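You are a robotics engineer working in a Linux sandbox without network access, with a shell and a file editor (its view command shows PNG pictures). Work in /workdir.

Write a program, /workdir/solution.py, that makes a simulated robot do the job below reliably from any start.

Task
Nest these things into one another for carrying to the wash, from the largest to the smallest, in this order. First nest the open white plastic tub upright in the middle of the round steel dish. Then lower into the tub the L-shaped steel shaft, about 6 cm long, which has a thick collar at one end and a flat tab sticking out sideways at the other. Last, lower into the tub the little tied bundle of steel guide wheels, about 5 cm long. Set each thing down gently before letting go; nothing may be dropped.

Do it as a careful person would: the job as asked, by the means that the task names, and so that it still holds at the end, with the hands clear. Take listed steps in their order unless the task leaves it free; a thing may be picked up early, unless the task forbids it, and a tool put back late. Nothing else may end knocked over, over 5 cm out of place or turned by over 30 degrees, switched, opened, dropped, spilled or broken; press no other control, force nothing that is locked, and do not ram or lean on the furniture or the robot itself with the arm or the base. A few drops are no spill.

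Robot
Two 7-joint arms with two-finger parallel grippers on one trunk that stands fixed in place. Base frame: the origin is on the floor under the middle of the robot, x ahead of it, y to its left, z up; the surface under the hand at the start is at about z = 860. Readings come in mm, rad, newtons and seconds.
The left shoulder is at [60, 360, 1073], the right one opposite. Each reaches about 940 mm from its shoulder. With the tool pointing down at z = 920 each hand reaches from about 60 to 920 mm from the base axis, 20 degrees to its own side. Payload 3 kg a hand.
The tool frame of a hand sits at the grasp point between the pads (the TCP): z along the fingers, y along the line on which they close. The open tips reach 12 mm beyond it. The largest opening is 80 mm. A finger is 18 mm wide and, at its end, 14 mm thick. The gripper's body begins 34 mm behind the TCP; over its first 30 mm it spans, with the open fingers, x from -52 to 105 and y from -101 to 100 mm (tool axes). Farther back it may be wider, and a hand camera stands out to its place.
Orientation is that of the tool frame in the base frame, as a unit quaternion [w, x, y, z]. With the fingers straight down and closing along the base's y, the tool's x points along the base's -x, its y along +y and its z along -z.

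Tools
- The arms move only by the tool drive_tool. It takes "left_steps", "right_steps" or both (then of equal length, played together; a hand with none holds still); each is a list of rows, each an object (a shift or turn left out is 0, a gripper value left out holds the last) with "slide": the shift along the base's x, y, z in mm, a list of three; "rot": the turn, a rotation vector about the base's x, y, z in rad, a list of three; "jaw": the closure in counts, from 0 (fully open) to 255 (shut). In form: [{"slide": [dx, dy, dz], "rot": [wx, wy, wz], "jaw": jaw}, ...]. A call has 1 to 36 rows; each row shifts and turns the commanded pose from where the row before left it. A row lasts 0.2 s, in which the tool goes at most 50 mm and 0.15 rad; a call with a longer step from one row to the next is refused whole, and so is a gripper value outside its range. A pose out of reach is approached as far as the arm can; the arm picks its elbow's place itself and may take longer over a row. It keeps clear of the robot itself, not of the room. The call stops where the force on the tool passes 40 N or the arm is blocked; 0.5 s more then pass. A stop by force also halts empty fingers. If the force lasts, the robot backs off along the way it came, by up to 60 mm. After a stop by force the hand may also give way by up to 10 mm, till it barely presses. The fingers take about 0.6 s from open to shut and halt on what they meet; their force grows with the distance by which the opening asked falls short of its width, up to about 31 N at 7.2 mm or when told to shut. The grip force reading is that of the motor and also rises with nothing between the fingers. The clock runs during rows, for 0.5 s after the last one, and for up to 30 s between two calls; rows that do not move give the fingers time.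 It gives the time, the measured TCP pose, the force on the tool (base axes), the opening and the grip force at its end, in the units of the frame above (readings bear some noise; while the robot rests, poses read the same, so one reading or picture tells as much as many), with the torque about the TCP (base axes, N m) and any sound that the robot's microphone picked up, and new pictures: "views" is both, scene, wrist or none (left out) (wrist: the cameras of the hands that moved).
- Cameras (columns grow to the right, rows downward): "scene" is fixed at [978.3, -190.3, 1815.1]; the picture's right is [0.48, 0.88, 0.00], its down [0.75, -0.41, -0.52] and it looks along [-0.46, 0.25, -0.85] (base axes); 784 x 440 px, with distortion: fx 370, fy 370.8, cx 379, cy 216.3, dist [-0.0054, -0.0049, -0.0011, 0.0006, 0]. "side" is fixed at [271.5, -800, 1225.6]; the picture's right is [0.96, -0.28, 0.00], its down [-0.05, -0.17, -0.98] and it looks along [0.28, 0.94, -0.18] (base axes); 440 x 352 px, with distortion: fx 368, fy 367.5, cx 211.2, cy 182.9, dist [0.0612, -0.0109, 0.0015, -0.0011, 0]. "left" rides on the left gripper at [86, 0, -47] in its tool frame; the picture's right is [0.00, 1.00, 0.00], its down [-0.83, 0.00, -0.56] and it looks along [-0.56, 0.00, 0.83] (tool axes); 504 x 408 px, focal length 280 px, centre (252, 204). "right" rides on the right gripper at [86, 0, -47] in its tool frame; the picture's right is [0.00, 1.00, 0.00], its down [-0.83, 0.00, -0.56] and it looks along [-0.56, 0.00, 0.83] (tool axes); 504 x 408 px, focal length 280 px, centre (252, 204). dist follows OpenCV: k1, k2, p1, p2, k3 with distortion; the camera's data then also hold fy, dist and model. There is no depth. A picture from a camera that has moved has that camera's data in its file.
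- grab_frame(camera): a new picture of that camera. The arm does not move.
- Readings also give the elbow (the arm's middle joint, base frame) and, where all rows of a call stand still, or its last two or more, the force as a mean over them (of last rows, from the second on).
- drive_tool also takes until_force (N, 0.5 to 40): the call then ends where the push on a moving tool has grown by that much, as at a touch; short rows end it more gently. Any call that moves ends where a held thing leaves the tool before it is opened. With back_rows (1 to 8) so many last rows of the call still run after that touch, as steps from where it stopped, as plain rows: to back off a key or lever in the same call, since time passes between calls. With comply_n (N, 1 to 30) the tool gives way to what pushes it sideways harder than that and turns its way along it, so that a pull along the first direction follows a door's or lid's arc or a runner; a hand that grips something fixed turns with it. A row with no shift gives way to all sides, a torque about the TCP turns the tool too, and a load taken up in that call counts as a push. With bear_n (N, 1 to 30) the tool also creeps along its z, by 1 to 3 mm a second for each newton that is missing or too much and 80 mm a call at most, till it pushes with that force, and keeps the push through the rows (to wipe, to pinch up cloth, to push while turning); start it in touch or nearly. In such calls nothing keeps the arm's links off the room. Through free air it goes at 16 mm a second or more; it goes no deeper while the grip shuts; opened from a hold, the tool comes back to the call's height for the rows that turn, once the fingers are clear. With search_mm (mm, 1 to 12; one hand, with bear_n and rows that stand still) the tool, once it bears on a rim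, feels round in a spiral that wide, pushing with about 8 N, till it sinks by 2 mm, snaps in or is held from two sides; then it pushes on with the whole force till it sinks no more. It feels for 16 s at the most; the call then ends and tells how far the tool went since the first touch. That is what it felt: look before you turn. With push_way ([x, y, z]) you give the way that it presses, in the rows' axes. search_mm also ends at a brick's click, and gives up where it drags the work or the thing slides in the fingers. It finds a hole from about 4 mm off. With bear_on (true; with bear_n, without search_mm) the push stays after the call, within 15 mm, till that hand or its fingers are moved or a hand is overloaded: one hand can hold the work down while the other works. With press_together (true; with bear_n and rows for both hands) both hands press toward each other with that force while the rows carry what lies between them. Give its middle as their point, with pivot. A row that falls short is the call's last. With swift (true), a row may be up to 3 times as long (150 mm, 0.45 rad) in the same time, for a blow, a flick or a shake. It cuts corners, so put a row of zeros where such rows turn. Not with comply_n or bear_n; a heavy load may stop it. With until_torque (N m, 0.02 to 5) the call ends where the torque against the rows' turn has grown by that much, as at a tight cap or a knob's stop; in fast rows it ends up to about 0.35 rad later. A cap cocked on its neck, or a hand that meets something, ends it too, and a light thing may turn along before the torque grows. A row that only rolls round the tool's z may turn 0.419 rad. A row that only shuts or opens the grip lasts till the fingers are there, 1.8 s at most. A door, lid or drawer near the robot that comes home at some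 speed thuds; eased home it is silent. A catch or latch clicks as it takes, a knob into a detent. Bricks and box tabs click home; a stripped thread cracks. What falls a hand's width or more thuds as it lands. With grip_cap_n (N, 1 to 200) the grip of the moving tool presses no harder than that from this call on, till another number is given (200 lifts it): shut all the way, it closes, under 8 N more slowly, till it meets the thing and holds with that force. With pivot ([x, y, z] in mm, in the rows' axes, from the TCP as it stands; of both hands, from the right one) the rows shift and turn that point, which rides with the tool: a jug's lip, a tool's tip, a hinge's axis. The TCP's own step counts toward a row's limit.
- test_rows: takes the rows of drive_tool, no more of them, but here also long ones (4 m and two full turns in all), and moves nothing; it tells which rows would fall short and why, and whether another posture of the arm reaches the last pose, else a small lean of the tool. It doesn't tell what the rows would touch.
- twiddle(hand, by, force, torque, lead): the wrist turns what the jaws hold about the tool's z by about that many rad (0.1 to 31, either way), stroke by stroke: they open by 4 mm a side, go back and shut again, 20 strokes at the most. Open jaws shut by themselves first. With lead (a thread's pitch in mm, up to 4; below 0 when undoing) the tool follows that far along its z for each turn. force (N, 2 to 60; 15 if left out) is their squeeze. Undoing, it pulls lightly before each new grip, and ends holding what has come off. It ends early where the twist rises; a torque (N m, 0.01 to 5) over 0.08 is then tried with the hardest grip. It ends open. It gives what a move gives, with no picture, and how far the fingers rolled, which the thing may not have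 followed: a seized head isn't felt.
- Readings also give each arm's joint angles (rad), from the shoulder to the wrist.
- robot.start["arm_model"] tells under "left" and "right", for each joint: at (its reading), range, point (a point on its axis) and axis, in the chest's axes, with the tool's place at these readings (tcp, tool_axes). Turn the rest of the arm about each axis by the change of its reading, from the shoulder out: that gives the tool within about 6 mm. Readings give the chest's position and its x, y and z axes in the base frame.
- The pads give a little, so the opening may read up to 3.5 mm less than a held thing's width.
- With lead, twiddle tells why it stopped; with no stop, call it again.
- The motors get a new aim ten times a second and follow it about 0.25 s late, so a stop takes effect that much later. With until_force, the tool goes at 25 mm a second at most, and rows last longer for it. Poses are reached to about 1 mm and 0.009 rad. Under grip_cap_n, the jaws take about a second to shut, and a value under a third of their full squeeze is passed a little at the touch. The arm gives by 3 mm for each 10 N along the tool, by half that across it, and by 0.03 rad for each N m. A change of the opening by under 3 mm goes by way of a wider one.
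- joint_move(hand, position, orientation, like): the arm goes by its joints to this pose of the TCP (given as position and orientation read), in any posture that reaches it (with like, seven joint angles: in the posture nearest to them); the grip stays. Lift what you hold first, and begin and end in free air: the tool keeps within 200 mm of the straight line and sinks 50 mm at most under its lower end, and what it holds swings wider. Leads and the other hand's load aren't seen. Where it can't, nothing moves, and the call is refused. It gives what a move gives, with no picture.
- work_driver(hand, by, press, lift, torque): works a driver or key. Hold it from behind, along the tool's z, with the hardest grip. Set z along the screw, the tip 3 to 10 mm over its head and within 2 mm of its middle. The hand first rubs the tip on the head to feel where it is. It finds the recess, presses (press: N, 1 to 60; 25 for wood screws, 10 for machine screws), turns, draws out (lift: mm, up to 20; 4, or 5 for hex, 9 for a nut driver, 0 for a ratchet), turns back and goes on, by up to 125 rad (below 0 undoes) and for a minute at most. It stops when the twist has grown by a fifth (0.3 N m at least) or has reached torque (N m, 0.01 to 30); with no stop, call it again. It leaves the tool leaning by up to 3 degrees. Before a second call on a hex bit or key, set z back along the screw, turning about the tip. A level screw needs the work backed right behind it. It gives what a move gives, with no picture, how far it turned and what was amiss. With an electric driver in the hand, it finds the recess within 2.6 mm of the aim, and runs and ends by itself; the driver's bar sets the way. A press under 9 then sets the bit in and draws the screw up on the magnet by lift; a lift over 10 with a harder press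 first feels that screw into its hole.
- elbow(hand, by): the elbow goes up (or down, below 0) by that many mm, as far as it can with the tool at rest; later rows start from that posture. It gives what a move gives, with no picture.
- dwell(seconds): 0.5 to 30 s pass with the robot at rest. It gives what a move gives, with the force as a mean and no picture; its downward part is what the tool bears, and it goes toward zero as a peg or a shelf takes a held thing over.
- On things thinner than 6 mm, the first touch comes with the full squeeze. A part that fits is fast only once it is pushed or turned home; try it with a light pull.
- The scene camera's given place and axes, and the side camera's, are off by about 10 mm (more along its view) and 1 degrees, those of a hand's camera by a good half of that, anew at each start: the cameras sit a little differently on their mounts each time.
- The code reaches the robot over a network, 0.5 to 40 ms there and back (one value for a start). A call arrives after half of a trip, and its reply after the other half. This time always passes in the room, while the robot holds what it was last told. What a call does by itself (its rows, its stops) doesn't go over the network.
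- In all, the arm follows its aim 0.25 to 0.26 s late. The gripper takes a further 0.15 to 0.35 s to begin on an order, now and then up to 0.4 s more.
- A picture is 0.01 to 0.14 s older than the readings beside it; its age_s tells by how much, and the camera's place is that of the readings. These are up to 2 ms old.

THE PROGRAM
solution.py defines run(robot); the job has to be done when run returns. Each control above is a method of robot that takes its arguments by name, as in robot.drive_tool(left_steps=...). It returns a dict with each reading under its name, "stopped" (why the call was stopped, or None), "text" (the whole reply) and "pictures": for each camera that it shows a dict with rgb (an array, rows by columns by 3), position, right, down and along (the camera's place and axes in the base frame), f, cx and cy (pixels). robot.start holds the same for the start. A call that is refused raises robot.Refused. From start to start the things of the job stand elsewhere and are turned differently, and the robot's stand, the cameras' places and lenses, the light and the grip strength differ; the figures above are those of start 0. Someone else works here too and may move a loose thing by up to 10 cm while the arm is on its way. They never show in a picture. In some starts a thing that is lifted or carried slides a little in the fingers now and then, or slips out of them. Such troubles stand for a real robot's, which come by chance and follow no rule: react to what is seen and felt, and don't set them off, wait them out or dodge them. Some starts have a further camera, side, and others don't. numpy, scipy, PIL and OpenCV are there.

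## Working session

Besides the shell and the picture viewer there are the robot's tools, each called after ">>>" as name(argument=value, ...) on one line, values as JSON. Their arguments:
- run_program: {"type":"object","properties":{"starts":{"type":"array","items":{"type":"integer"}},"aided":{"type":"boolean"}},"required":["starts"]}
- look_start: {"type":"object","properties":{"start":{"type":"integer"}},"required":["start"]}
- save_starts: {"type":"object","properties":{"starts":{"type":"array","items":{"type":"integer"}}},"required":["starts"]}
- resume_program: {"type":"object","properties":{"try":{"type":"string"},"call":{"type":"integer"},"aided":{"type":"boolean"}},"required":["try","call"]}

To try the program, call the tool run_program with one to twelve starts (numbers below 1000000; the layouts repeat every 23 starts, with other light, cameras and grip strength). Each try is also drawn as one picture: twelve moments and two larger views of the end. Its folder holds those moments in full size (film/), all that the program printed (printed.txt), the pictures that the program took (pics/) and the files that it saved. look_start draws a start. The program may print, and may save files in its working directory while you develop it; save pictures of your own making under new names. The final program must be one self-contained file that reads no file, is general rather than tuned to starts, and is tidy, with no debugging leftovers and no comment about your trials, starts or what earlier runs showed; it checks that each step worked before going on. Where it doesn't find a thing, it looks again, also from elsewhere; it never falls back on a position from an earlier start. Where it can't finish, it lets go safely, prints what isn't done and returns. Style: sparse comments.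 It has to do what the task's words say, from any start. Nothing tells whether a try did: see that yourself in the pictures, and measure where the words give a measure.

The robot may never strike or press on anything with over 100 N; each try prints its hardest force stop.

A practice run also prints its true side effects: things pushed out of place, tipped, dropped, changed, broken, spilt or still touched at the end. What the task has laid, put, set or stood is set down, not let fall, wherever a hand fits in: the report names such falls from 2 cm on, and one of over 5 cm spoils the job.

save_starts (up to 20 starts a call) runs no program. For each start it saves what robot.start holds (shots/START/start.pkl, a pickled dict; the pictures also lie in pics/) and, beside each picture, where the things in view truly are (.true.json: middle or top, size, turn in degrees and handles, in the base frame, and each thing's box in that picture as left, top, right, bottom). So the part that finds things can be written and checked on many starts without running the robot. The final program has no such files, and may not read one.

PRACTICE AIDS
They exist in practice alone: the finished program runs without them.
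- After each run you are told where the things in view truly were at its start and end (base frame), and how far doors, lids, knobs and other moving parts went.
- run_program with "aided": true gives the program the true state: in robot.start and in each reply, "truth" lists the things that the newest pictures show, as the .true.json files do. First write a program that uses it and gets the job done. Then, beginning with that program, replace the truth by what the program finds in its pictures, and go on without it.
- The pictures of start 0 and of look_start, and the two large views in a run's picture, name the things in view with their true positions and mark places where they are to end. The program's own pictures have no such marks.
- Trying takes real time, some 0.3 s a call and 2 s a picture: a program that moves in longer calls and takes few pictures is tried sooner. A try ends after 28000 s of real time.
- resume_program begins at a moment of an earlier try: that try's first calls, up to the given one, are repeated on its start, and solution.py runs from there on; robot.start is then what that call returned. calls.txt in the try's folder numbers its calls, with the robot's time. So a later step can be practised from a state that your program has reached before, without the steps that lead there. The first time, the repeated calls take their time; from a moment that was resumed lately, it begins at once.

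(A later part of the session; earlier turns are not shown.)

View /workdir/v/m0.png

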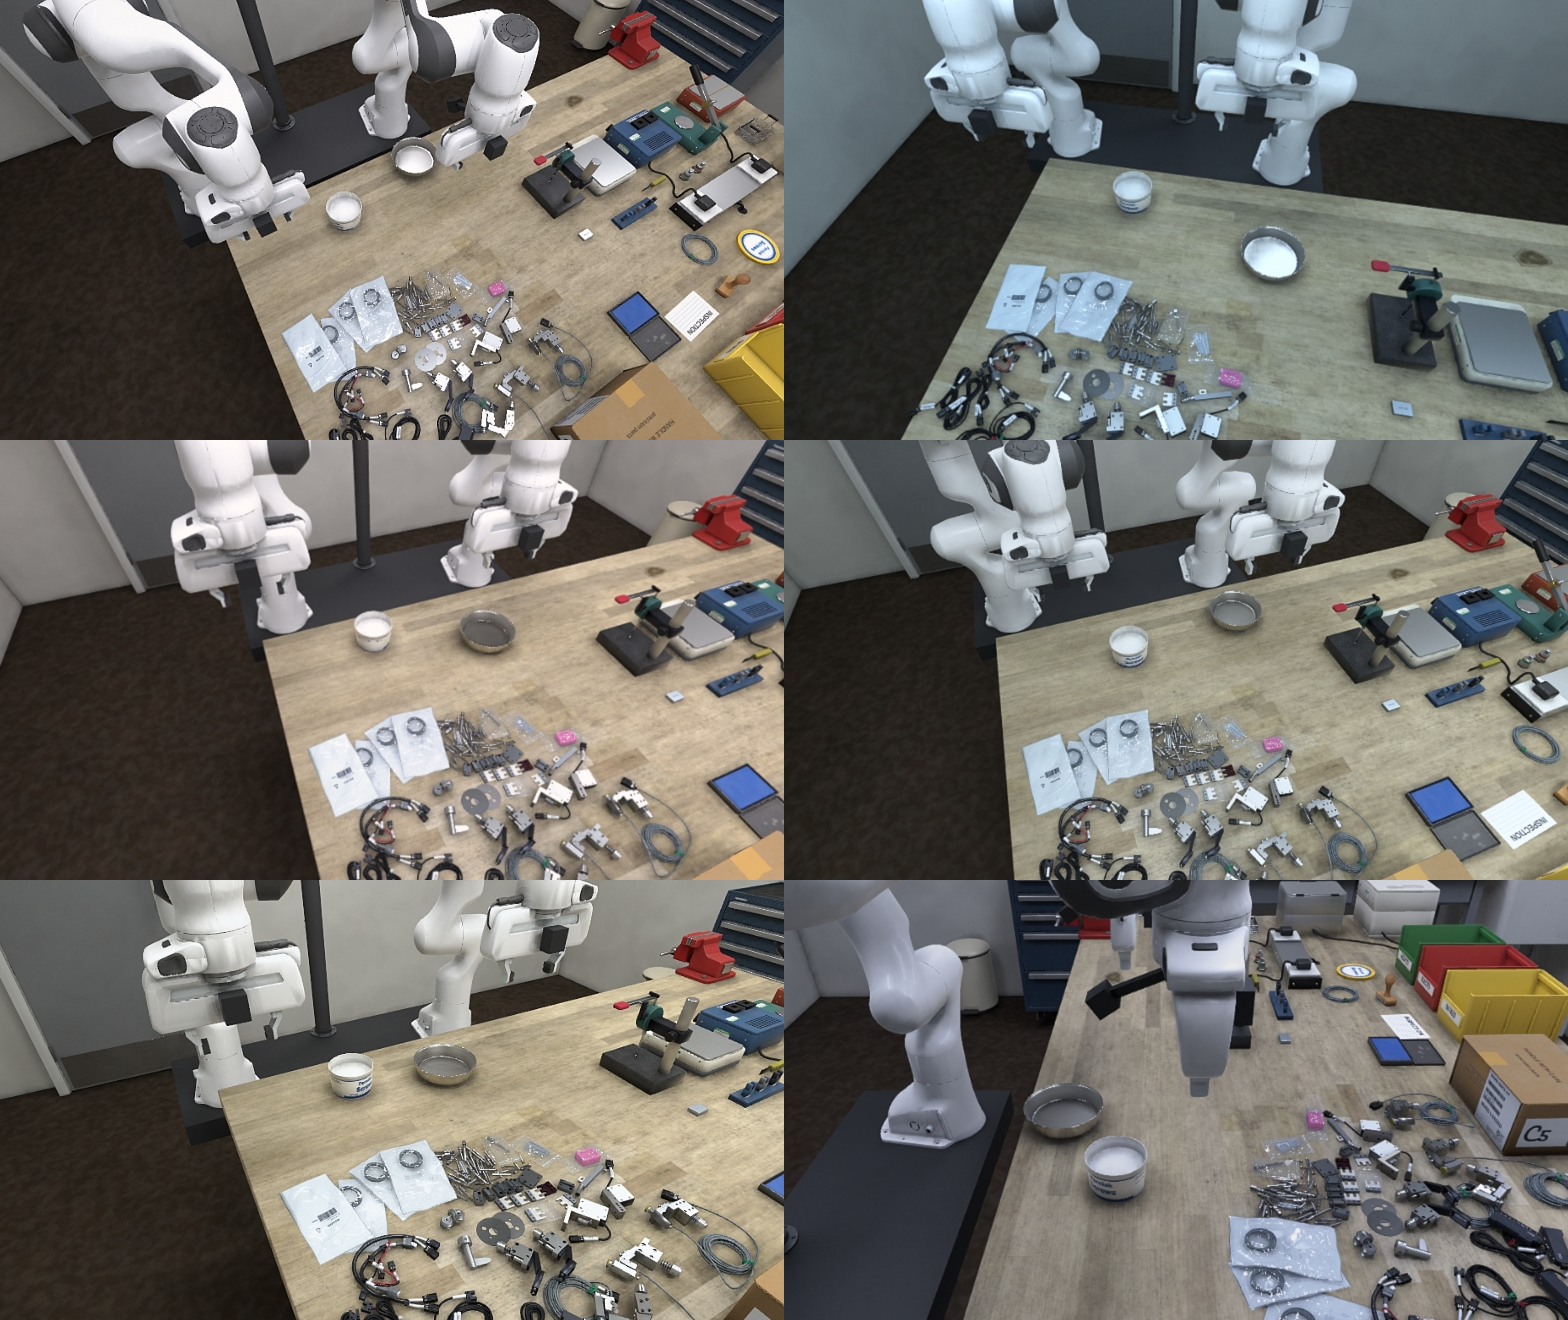

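View /workdir/v/m1.png

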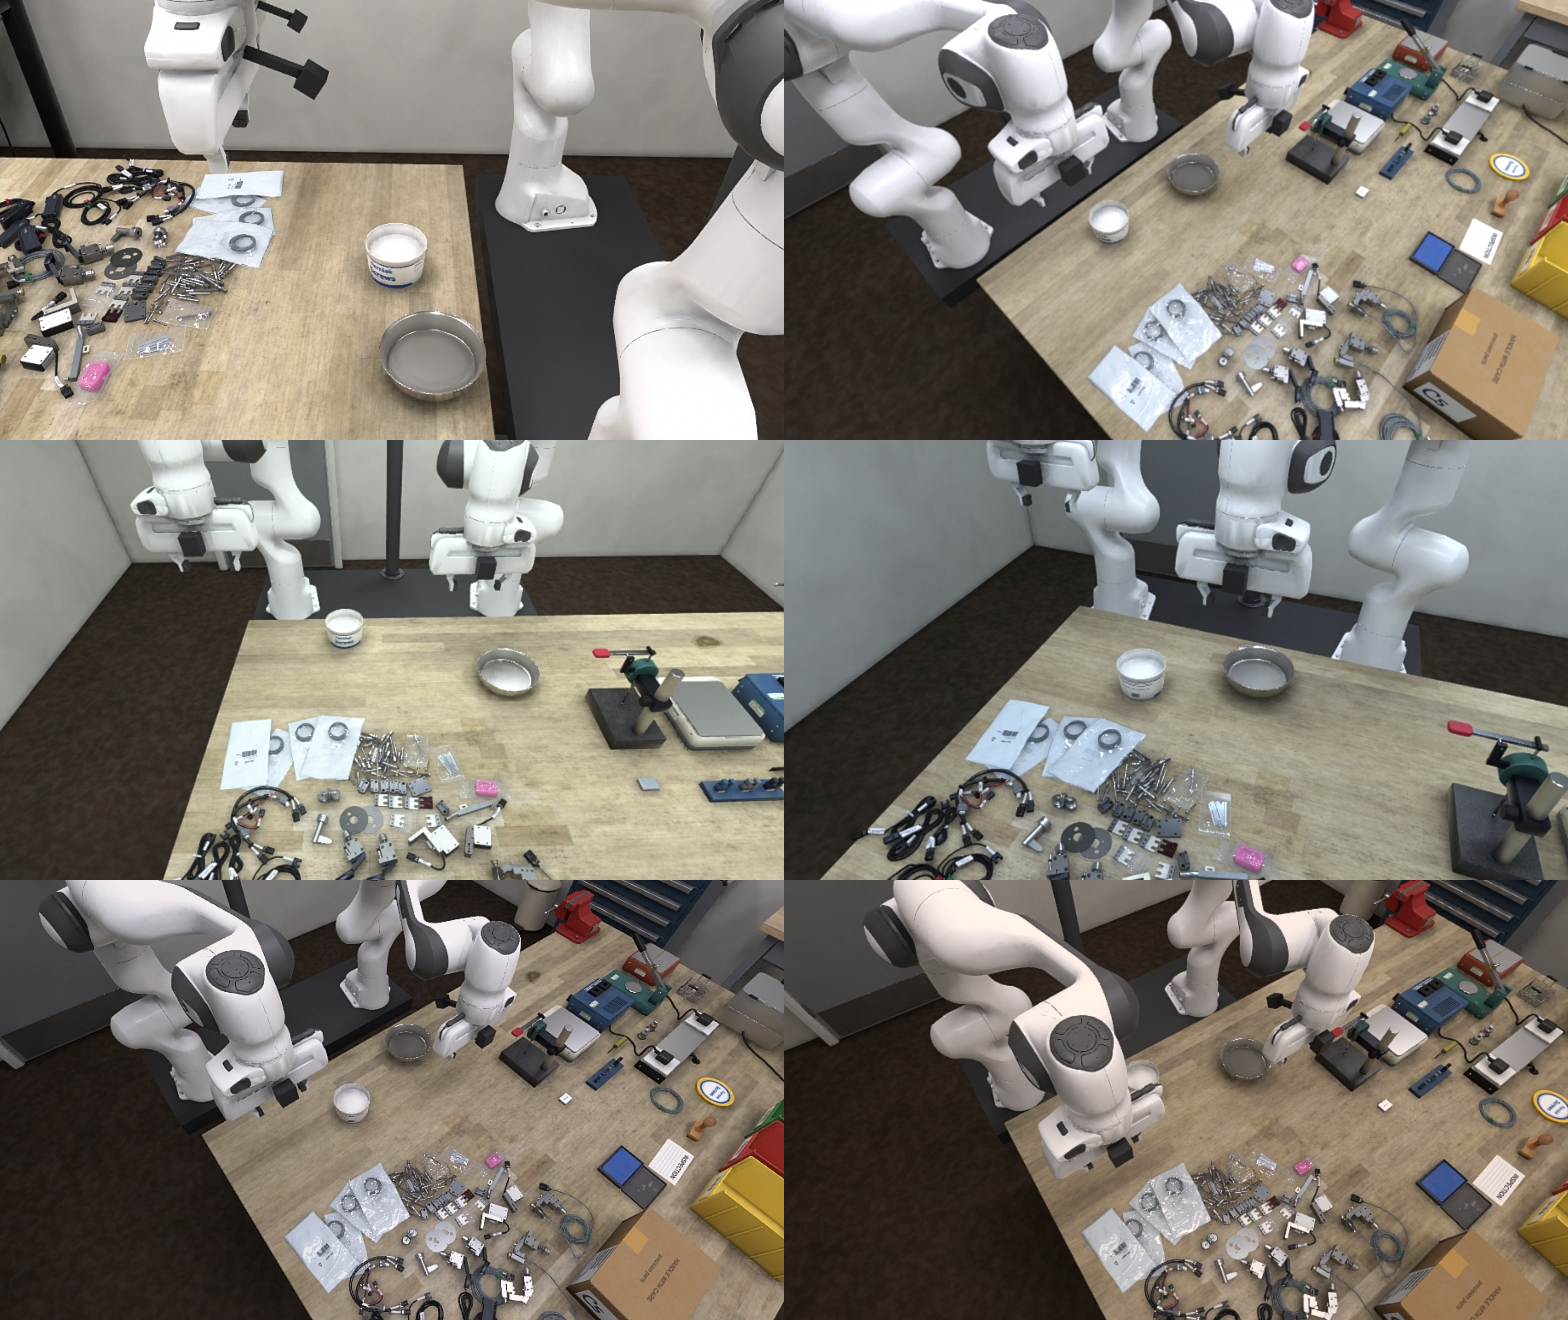

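View /workdir/v/m2.png

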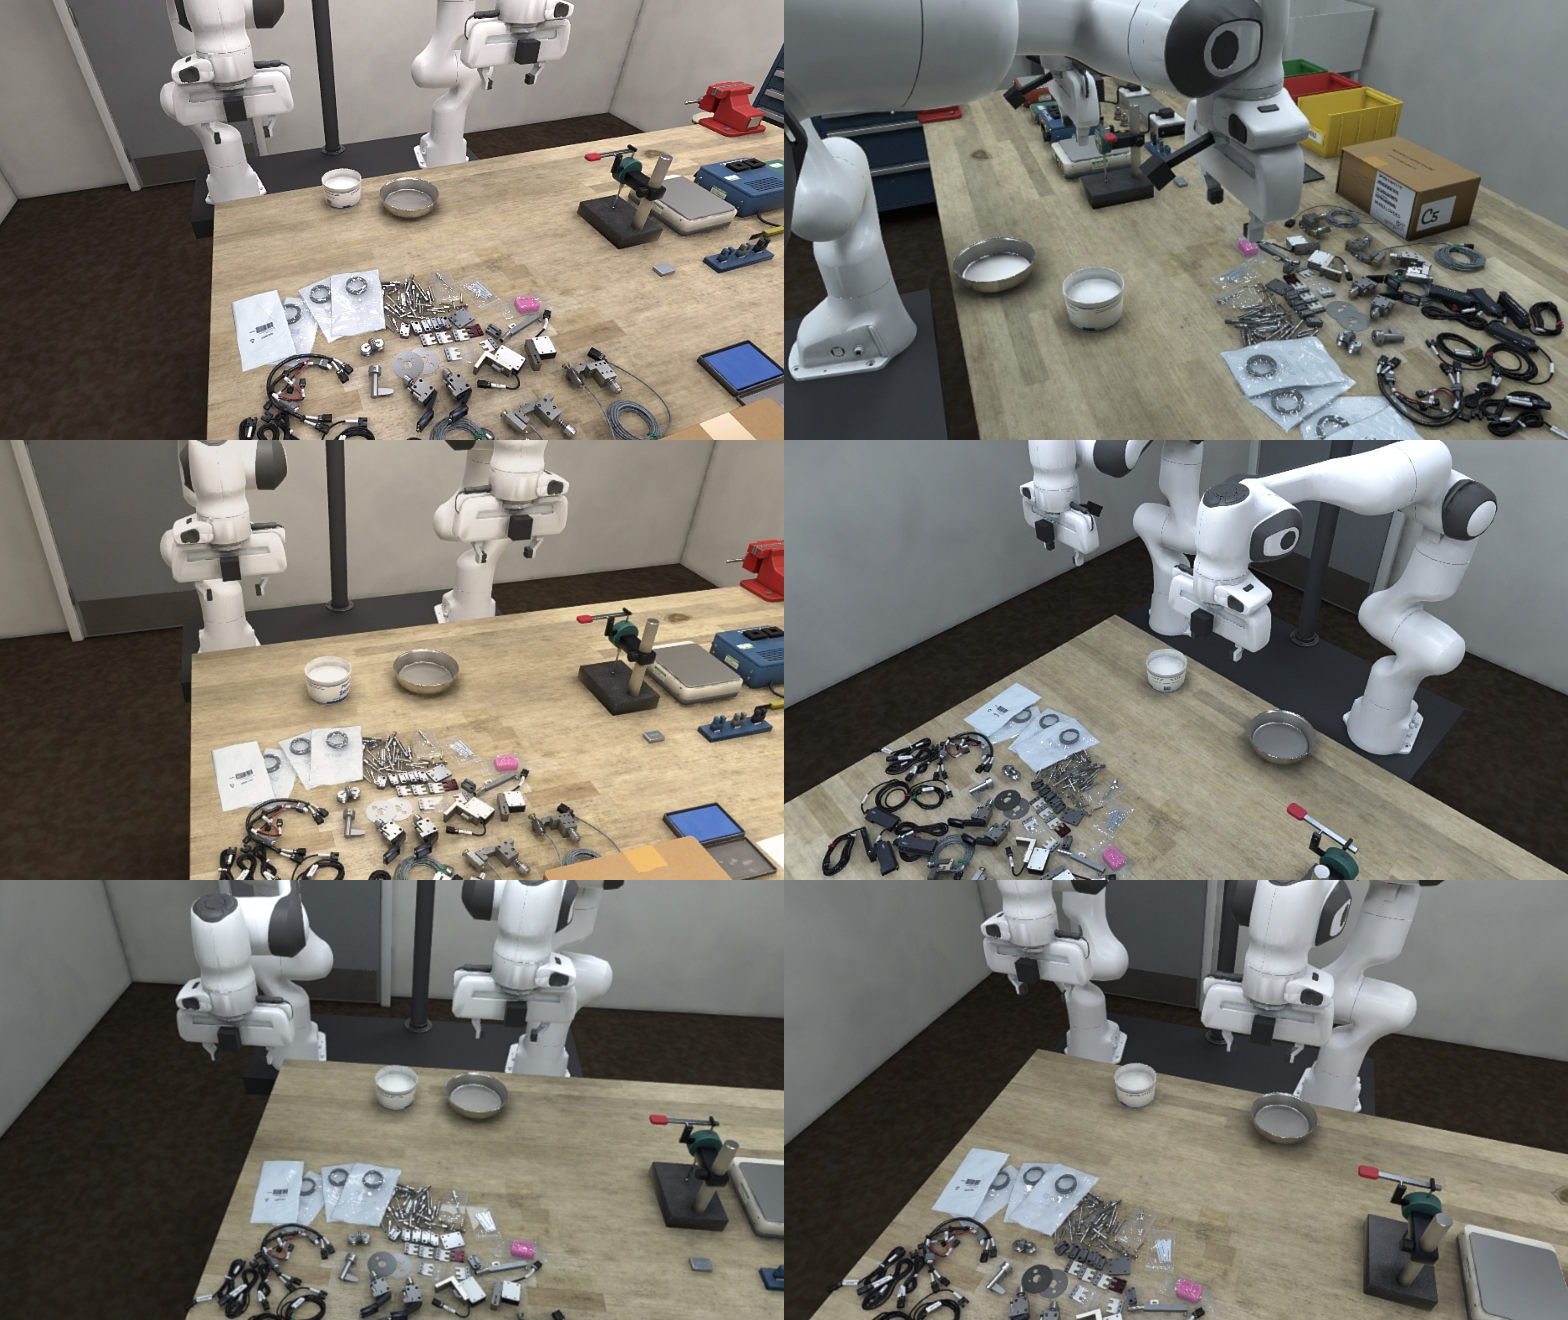

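View /workdir/v/m3.png

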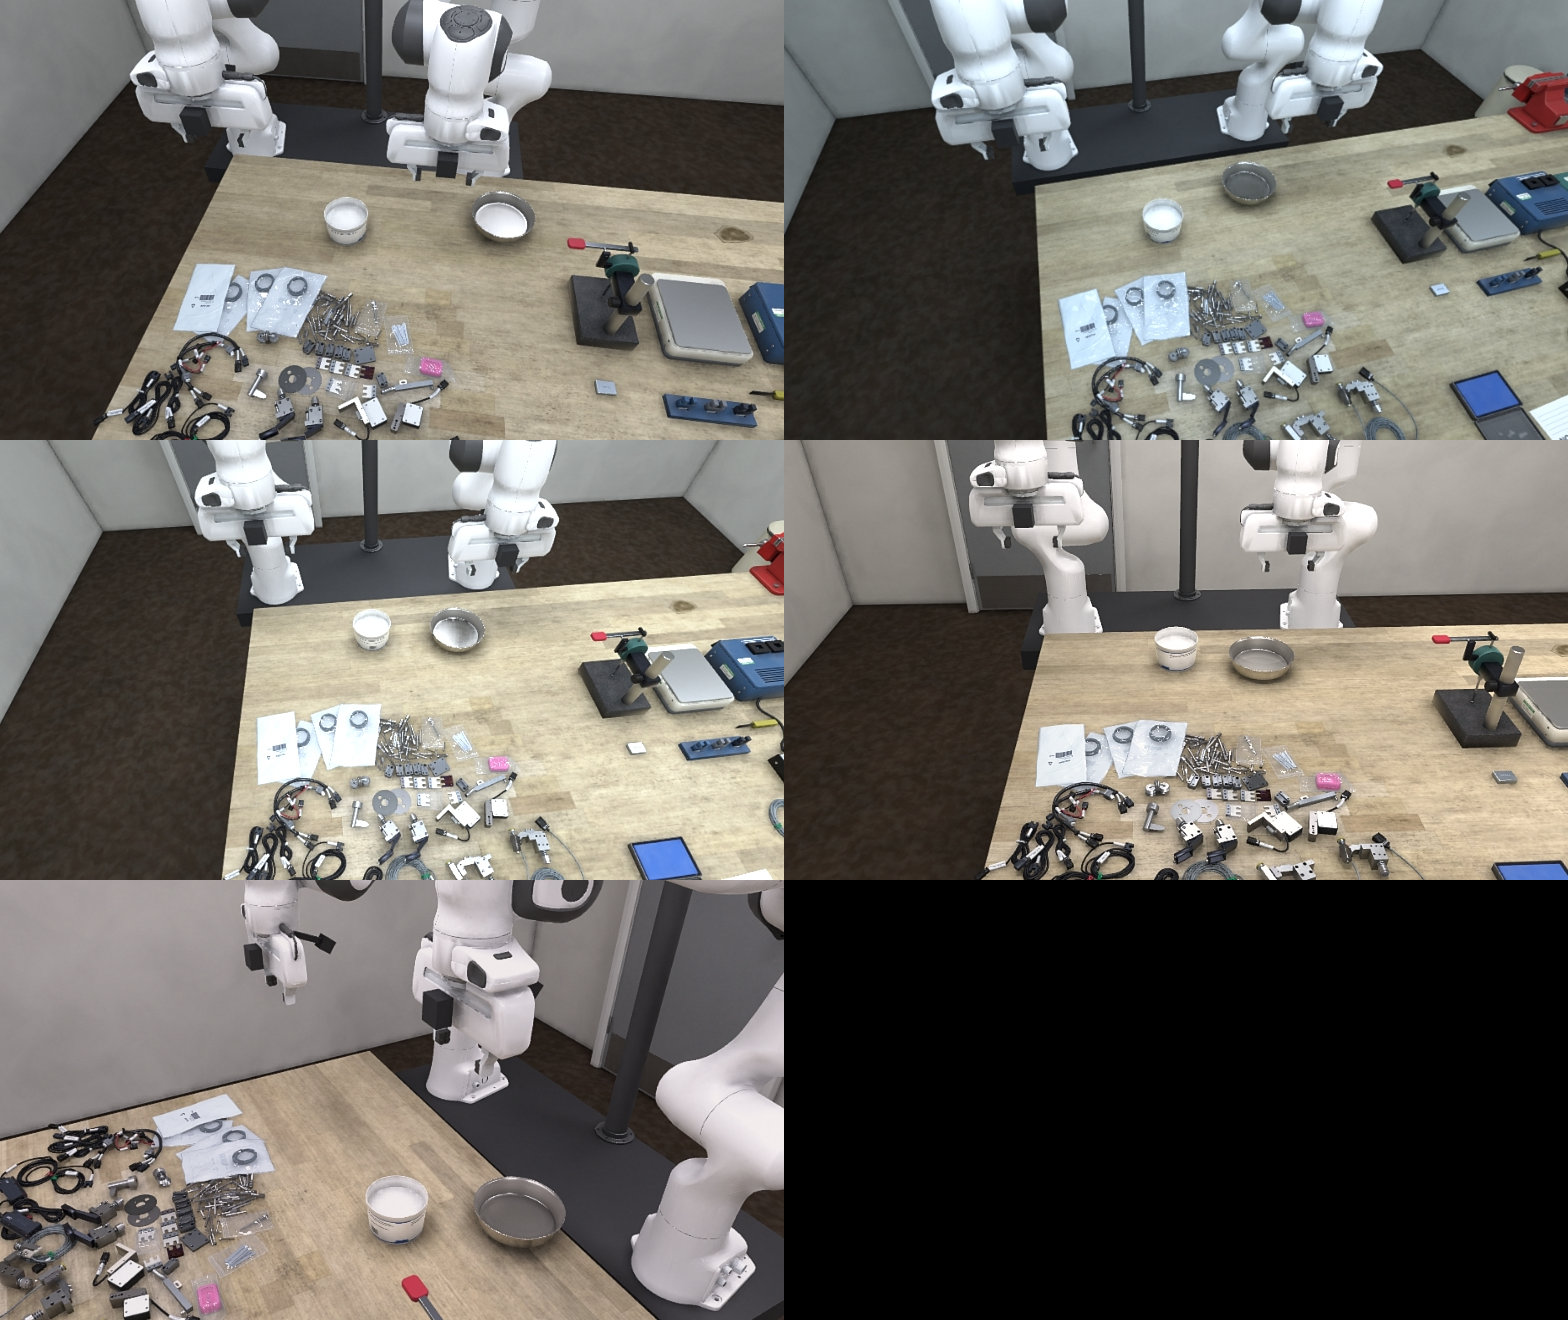

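```bash
cd /workdir; cat > lib0.py <<'E'
import numpy as np, cv2, pickle, json
from scipy.spatial.transform import Rotation as Rot
def quatR(q): return Rot.from_quat([q[1],q[2],q[3],q[0]]).as_matrix()
def Rquat(R):
    x,y,z,w=Rot.from_matrix(R).as_quat(); return [float(w),float(x),float(y),float(z)]
def Rz(a): return Rot.from_rotvec([0,0,a]).as_matrix()
DOWN=np.diag([-1.,1,-1])
def pose(yaw,tilt=0,az=0):
    ax=np.array([np.sin(az),-np.cos(az),0])
    return Rot.from_rotvec(ax*tilt).as_matrix()@Rz(yaw)@DOWN
class B:
    def __init__(s,robot): s.r=robot; s.last=robot.start; s.log=[]
    def pR(s,h): return np.array(s.last[h+'_position'],float),quatR(s.last[h+'_orientation'])
    def rows(s,h,p,R,step=45,rs=0.14,jaw=None):
        p0,R0=s.pR(h); d=np.array(p)-p0; w=Rot.from_matrix(R@R0.T).as_rotvec()
        n=int(max(1,np.ceil(np.linalg.norm(d)/step),np.ceil(np.linalg.norm(w)/rs)))
        row={'slide':(d/n).tolist(),'rot':(w/n).tolist()}
        if jaw is not None: row['jaw']=jaw
        return [dict(row) for _ in range(n)]
    def move(s,h,p,R,step=45,jaw=None,**k):
        rows=s.rows(h,p,R,step,jaw=jaw)
        while rows:
            s.last=s.r.drive_tool(**{h+'_steps':rows[:36]},**k); rows=rows[36:]
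            if s.last['stopped']: print('STOP',s.last['stopped']); break
        p1,R1=s.pR(h)
        print(h,np.round(p,1),'->',p1,'rot err',round(np.linalg.norm(Rot.from_matrix(R@R1.T).as_rotvec()),3),s.last[h+'_joint angles'],s.last[h+'_force'],'t',s.last['time_s'])
        return s.last
    def snap(s,c):
        r=s.r.grab_frame(camera=c); p=r['pictures'][c]
        s.log.append((c,p,{k:v for k,v in r.items() if k!='pictures'})); return p
    def save(s,n='log.pkl'): pickle.dump(s.log,open(n,'wb'))
E
cat lib0.py > solution.py; cat >> solution.py <<'E'
def run(robot):
    b=B(robot); d=np.radians
    # left camera looks at right hand
    b.move('right',[500,-150,1100],pose(0))
    b.move('left',[500,130,1130],pose(-np.pi/2,d(56),-np.pi/2))
    b.snap('left'); b.snap('side')
    b.move('right',[500,-150,1100],pose(np.pi/2))
    b.snap('left')
    b.move('left',[450,300,1200],pose(0))
    r=b.move('right',[600,-200,1100],pose(np.pi*0.99))
    print(r['text'])
    az=np.arctan2(286,844)
    for p in ([800,-110,1080],[820,-90,1000],[850,-90,950],[790,-90,950]):
        b.move('right',p,pose(np.pi+az,d(34),az)); b.snap('right')
    for t in (20,25,30,35,40,45):
        rows=b.rows('right',[954,-74,870],pose(np.pi+az,d(t),az),step=10)
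        print(t,robot.test_rows(right_steps=rows)['text'])
    b.snap('scene');b.snap('side')
    b.save()
E
```

```text
(no output)
```

>>> run_program(starts=[0], aided=true)

```text
start 0: the program ran to its end; ended at 19 s after 24 calls; force stops 0; side effects: none; picture: runs/003_start0/film.png
truly, at the start (base frame, mm): screw tub middle [425.0, -8.0, 894.0], turned 23.0 degrees; steel parts dish middle [347.0, 283.0, 881.0], turned -86.0 degrees; flag shaft middle [904.0, -74.0, 869.0], turned -9.0 degrees; tied guide wheels middle [835.0, -70.0, 875.0], turned 97.0 degrees; lifting lever middle [629.0, 521.0, 1044.0], turned to 0.0 degrees (shut 0.0, open 30.0); bagged timing belt middle [677.0, -259.0, 865.0], turned 6.0 degrees; bagged timing belt middle [670.0, -130.0, 865.0], turned 16.0 degrees; bagged timing belt middle [709.0, -177.0, 863.0], turned -22.0 degrees; bagged timing belt top middle [731.0, -260.0, 863.0], turned to 0.0 degrees (shut 0.0, open 70.0); bagged timing belt middle [666.0, -58.0, 867.0], turned -11.0 degrees; bagged timing belt top middle [717.0, -116.0, 863.0], turned to 0.0 degrees (shut 0.0, open 70.0); bagged timing belt top middle [753.0, -199.0, 862.0], turned to 0.0 degrees (shut 0.0, open 70.0); bagged guide strips middle [756.0, 169.0, 864.0], turned 14.0 degrees; bagged adjusting bolt middle [723.0, 112.0, 865.0], turned -7.0 degrees; bagged timing belt top middle [718.0, -65.0, 866.0], turned to 0.0 degrees (shut 0.0, open 70.0); bagged guide strips top middle [795.0, 181.0, 862.0], turned to 0.0 degrees (shut 0.0, open 70.0)
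truly, at the end (base frame, mm): screw tub middle [425.0, -8.0, 894.0], turned 23.0 degrees; steel parts dish middle [347.0, 283.0, 881.0], turned -86.0 degrees; flag shaft middle [904.0, -74.0, 869.0], turned -9.0 degrees; tied guide wheels middle [835.0, -70.0, 875.0], turned 97.0 degrees; bagged timing belt top middle [769.0, -80.0, 865.0], turned to 0.0 degrees (shut 0.0, open 70.0); bagged timing belt top middle [764.0, -104.0, 861.0], turned to -0.0 degrees (shut 0.0, open 70.0); long adjusting screw middle [782.0, -34.0, 863.0], turned 24.0 degrees; sleeved harness tail middle [844.0, -132.0, 864.0]; harness end sleeve middle [837.0, -143.0, 863.0], turned -132.0 degrees; socket screw middle [784.0, -20.0, 862.0], turned 4.0 degrees; bagged timing belt top middle [718.0, -65.0, 866.0], turned to 0.0 degrees (shut 0.0, open 70.0); black harness plug middle [860.0, -121.0, 864.0], turned -149.0 degrees; hex spring post middle [796.0, -14.0, 863.0], turned 1.0 degrees; sleeved harness tail middle [851.0, -139.0, 864.0]; bagged timing belt top middle [717.0, -116.0, 863.0], turned to 0.0 degrees (shut 0.0, open 70.0); long adjusting screw middle [777.0, -5.0, 863.0], turned 31.0 degrees
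truly, parts that move: lifting lever turns from 0 (shut) to 30 (open) degrees: 0 at the start, 0 to 0 on the way, 0 at the end; bagged timing belt top turns from 0 (shut) to 70 (open) degrees: 0 at the start, 0 to 0 on the way, 0 at the end; bagged timing belt top turns from 0 (shut) to 70 (open) degrees: 0 at the start, 0 to 0 on the way, 0 at the end; bagged timing belt top turns from 0 (shut) to 70 (open) degrees: 0 at the start, 0 to 0 on the way, 0 at the end; bagged timing belt top turns from 0 (shut) to 70 (open) degrees: 0 at the start, 0 to 0 on the way, 0 at the end; bagged guide strips top turns from 0 (shut) to 70 (open) degrees: 0 at the start, 0 to 0 on the way, 0 at the end; bagged timing belt top turns from 0 (shut) to 70 (open) degrees: -0 at the start, -0 to -0 on the way, -0 at the end; bagged timing belt top turns from 0 (shut) to 70 (open) degrees: -0 at the start, -0 to -0 on the way, -0 at the end
48, 2.255, 0.136, 1.415, 0.023] [-1.0, -0.4, 0.0] t 10.7
right [ 600 -200 1100] -> [ 600.  -200.1 1100.3] rot err 0.006 [0.333, 0.03, -0.045, 1.955, 0.003, 1.164, -2.827] [-1.1, 0.1, 0.3] t 13.6
time_s: 13.6
left_position: [450.9, 300.6, 1200.3]
left_orientation: [0.001, 0.0, 1.0, -0.003]
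left_force: [-0.4, -0.2, 0.6]
left_torque: [0.01, -0.04, 0.02]
left_opening: 79.9
left_gripper_force: 0.1
left_joint angles: [-0.171, -0.541, 0.25, 2.253, 0.136, 1.414, 0.023]
left_elbow: [-30.6, 325.0, 1384.1]
right_position: [600.0, -200.1, 1100.3]
right_orientation: [0.0, 1.0, -0.015, -0.003]
right_force: [-1.1, 0.1, 0.3]
right_torque: [0.02, -0.01, -0.02]
right_opening: 79.8
right_gripper_force: 0.0
right_joint angles: [0.333, 0.03, -0.045, 1.955, 0.003, 1.164, -2.827]
right_elbow: [149.9, -336.7, 1388.4]
right joints allow a turn about the tool's z of: [4.887, -0.698]
chest position: [-0.1, -0.1, 1072.9]
chest axes: [[1.0, 0.0, 0.0], [0.0, 1.0, 0.0], [0.0, 0.0, 1.0]]
right [ 800 -110 1080] -> [ 799.2 -109.5 1078.2] rot err 0.005 [0.293, 0.469, 0.038, 1.616, -0.031, 0.461, -3.128] [-0.2, 0.1, -0.5] t 15.3
right [ 820  -90 1000] -> [ 818.7  -91.5 1000.5] rot err 0.005 [0.342, 0.639, -0.002, 1.546, -0.024, 0.36, -3.101] [-0.2, -0.3, -0.4] t 16.4
right [850 -90 950] -> [850.5 -91.  950.2] rot err 0.005 [0.314, 0.815, 0.017, 1.379, -0.033, 0.353, -3.114] [0.3, 0.0, 0.6] t 17.4
right [790 -90 950] -> [790.3 -89.8 950.3] rot err 0.005 [0.367, 0.641, -0.016, 1.691, -0.023, 0.213, -3.093] [0.1, 0.4, 0.1] t 18.5
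20 right hand would fall short: row 13, 14, 15, 16, 17, 18, 19 (row 13: the arm is stretched; short by 4.0 mm and 0.0 rad; no clear posture reaches the last pose from here)
25 right hand would fall short: row 14, 15, 16, 17, 18, 19 (row 14: the arm is stretched; short by 5.0 mm and 0.0 rad; no clear posture reaches the last pose from here)
30 right hand would fall short: row 15, 16, 17, 18, 19 (row 15: the arm is stretched; short by 7.0 mm and 0.0 rad; no clear posture reaches the last pose from here)
35 right hand would fall short: row 16, 17, 18, 19 (row 16: the arm is stretched; short by 9.0 mm and 0.0 rad; no clear posture reaches the last pose from here)
40 right hand would fall short: row 17, 18, 19 (row 17: the arm is stretched; short by 11.0 mm and 0.0 rad; no clear posture reaches the last pose from here)
45 right hand would fall short: row 17, 18, 19 (row 17: the arm is stretched; short by 5.0 mm and 0.0 rad; no clear posture reaches the last pose from here)
```

```bash
cd /workdir; ls runs/003_start0 runs/003_start0/pics; head -5 runs/003_start0/printed.txt; cat > mont.py <<'E'
import sys,cv2,numpy as np
def mont(ims,cols,out,scale=1):
    ims=[cv2.imread(i) if isinstance(i,str) else i for i in ims]
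    ims=[cv2.cvtColor(i,cv2.COLOR_GRAY2BGR) if i.ndim==2 else i for i in ims]
    if scale!=1: ims=[cv2.resize(i,None,fx=scale,fy=scale,interpolation=cv2.INTER_CUBIC if scale>1 else cv2.INTER_AREA) for i in ims]
    h=max(i.shape[0] for i in ims); w=max(i.shape[1] for i in ims)
    rows=(len(ims)+cols-1)//cols
    M=np.zeros((rows*h,cols*w,3),np.uint8)
    for k,i in enumerate(ims): M[k//cols*h:k//cols*h+i.shape[0],k%cols*w:k%cols*w+i.shape[1]]=i
    cv2.imwrite(out,M)
if __name__=='__main__': mont(sys.argv[4:],int(sys.argv[2]),sys.argv[1],float(sys.argv[3]))
E
python3 mont.py v/a.png 2 1.5 $(ls runs/003_start0/pics/*right.png | tail -4);  python3 mont.py v/b.png 2 1.5 $(ls runs/003_start0/pics/*left.png | tail -2) $(ls runs/003_start0/pics/*side.png | tail -2)
```

```text
runs/003_start0:
calls.txt
film
film.png
log.pkl
pics
printed.txt
solution.py

runs/003_start0/pics:
000_left.json
000_left.png
000_right.json
000_right.png
000_scene.json
000_scene.png
000_side.json
000_side.png
003_left.json
003_left.png
004_side.json
004_side.png
007_left.json
007_left.png
012_right.json
012_right.png
014_right.json
014_right.png
016_right.json
016_right.png
018_right.json
018_right.png
026_scene.json
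026_scene.png
027_side.json
027_side.png
right [ 500 -150 1100] -> [ 500.8 -147.5 1100.4] rot err 0.003 [0.216, -0.201, 0.22, 2.213, 0.047, 1.126, 0.414] [0.2, 0.1, 0.1] t 1.2
left [ 500  130 1130] -> [ 499.2  129.2 1129.5] rot err 0.006 [0.449, -0.284, -0.213, 2.396, 1.082, 1.058, -1.923] [-1.2, 0.6, -0.4] t 4.5
right [ 500 -150 1100] -> [ 498.2 -152.3 1099.2] rot err 0.002 [0.349, -0.208, 0.089, 2.229, 0.019, 1.122, -1.147] [0.7, -0.1, 0.7] t 7.5
left [ 450  300 1200] -> [ 450.   301.1 1200.3] rot err 0.006 [-0.171, -0.543, 0.248, 2.255, 0.136, 1.415, 0.023] [-1.0, -0.4, 0.0] t 10.7
right [ 600 -200 1100] -> [ 600.  -200.1 1100.3] rot err 0.006 [0.333, 0.03, -0.045, 1.955, 0.003, 1.164, -2.827] [-1.1, 0.1, 0.3] t 13.6
```

View /workdir/v/a.png

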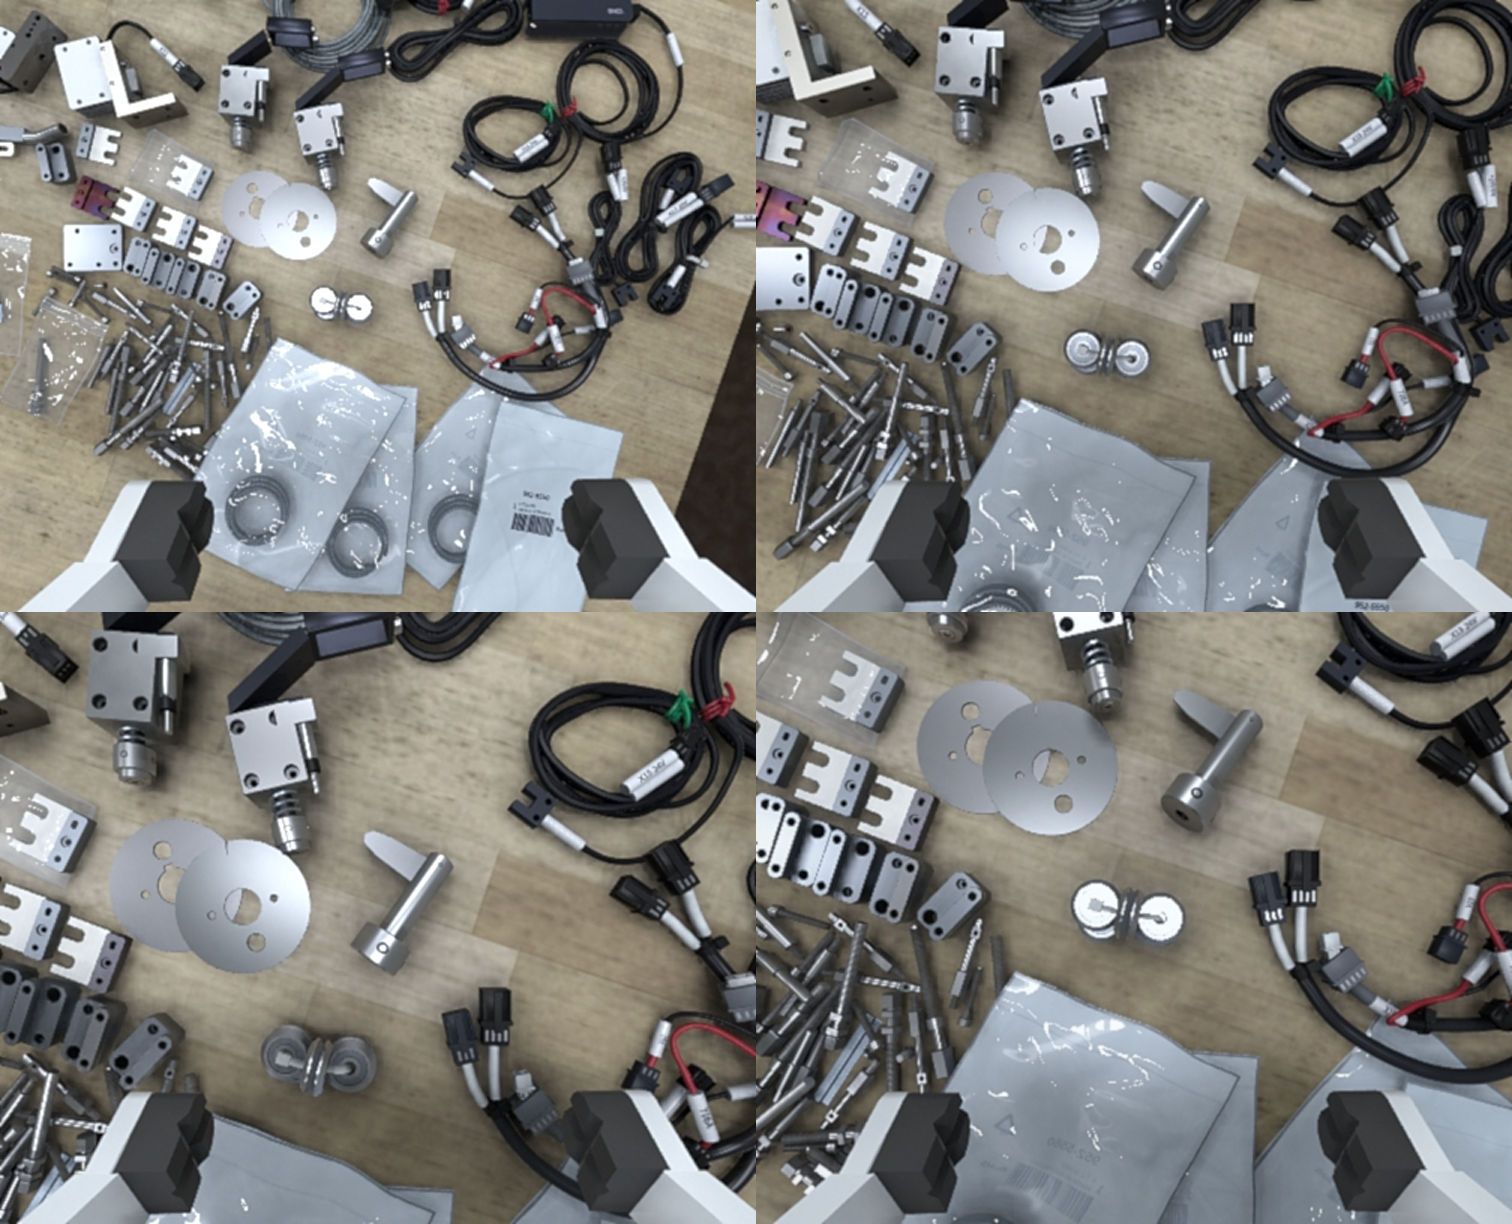

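View /workdir/v/b.png

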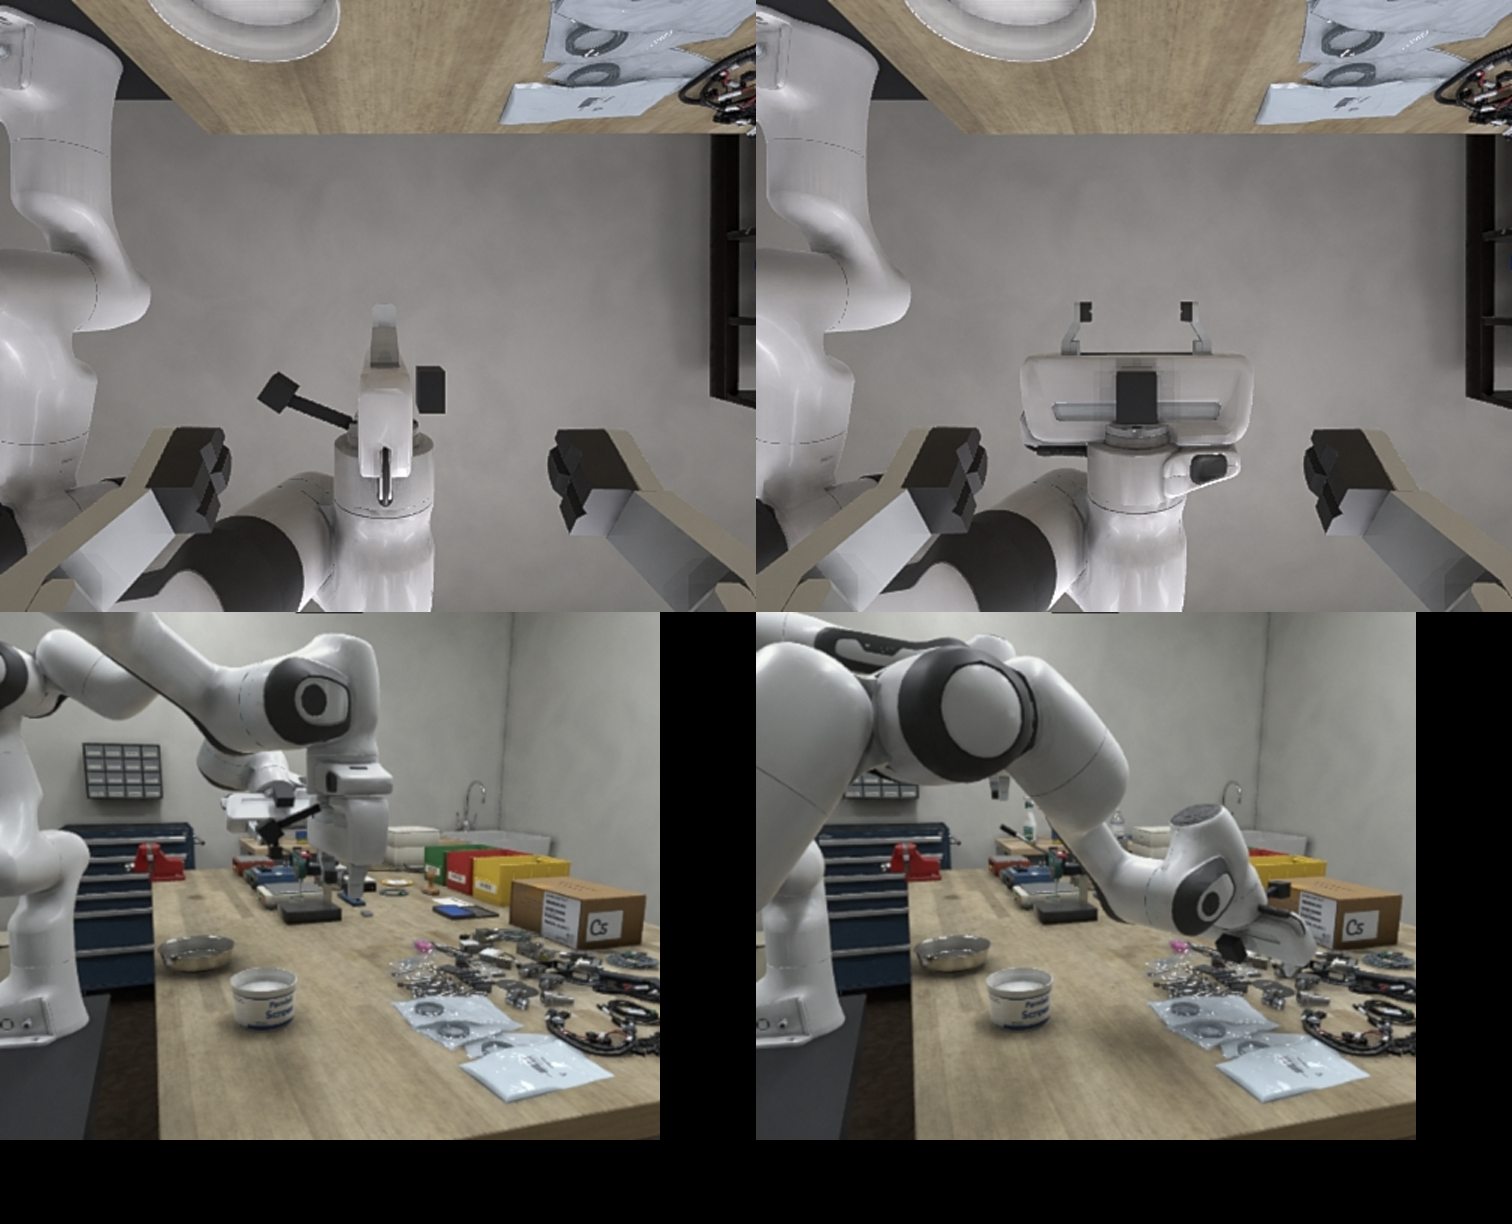

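```bash
cd /workdir; cat >> lib0.py <<'E'
def jawc(mm): return int(round(255*(1-mm/80.)))
def tr(r,n):
    for t in r.get('truth',[]) if isinstance(r.get('truth'),list) else r['truth']['things']:
        if t['name']==n: return t
def campose(c,R): return np.array(c,float)-R@np.array([86,0,-47.])
def aim(target,dist,R):
    return campose(np.array(target,float)-dist*(R@np.array([-.5636,0,.826])),R)
E
cat lib0.py > solution.py; cat >> solution.py <<'E'
def run(robot):
    b=B(robot); d=np.radians
    print(type(robot.start['truth']))
    def grip(h,j,n=1):
        b.last=robot.drive_tool(**{h+'_steps':[{'jaw':j}]*n}); print('grip',b.last[h+'_opening'],b.last[h+'_gripper_force'],b.last[h+'_force'],b.last['time_s'])
    b.move('left',[450,350,1200],pose(0))
    b.move('right',[650,-150,1100],pose(np.pi*0.99))
    az=d(-9); R=pose(np.pi+az,d(25),d(10))
    R=pose(np.pi+az,d(25),az)
    g=np.array([882,-79.5,877.])
    b.move('right',g+[-10,0,50],R,jaw=jawc(40)); b.snap('right')
    b.move('right',g,R,step=10,until_force=5); b.snap('right')
    grip('right',255); b.snap('right')
    b.move('right',g+[-10,0,60],R,step=15); b.snap('right')
    print(robot.dwell(seconds=1)['text'])
    b.move('right',[600,-20,940],R)
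    b.move('right',[600,-20,870],R,step=10,until_force=3); 
    grip('right',jawc(35)); b.move('right',[600,-20,960],R)
    az=d(7); R=pose(np.pi+az+d(90),0,az)
    R=pose(np.pi+az-d(90),d(8),d(20))
    g=np.array([835,-70,888.])
    b.move('right',g+[-5,0,50],R,jaw=jawc(45)); b.snap('right')
    b.move('right',g,R,step=10,until_force=5); b.snap('right')
    grip('right',255); b.snap('right')
    b.move('right',g+[-10,0,60],R,step=15); b.snap('right')
    print(robot.dwell(seconds=1)['text'])
    b.move('right',[600,-130,950],R)
    b.move('right',[600,-130,870],R,step=10,until_force=3); 
    grip('right',jawc(45)); b.move('right',[600,-130,1000],R,jaw=0)
    b.move('right',[500,-130,1050],pose(0))
    for tgt in ([600,-130,875],[620,-14,870]):
        for az,t in ((0,42),(d(60),42),(d(90),30),(0,-34)):
            R=pose(az,d(t),az)
            p=aim(tgt,125,R)
            b.move('right',[p[0],p[1],1040],R)
            b.move('right',p,R,step=25); b.snap('right')
            b.move('right',[p[0],p[1],1040],R)
    b.save()
E
```

```text
(no output)
```

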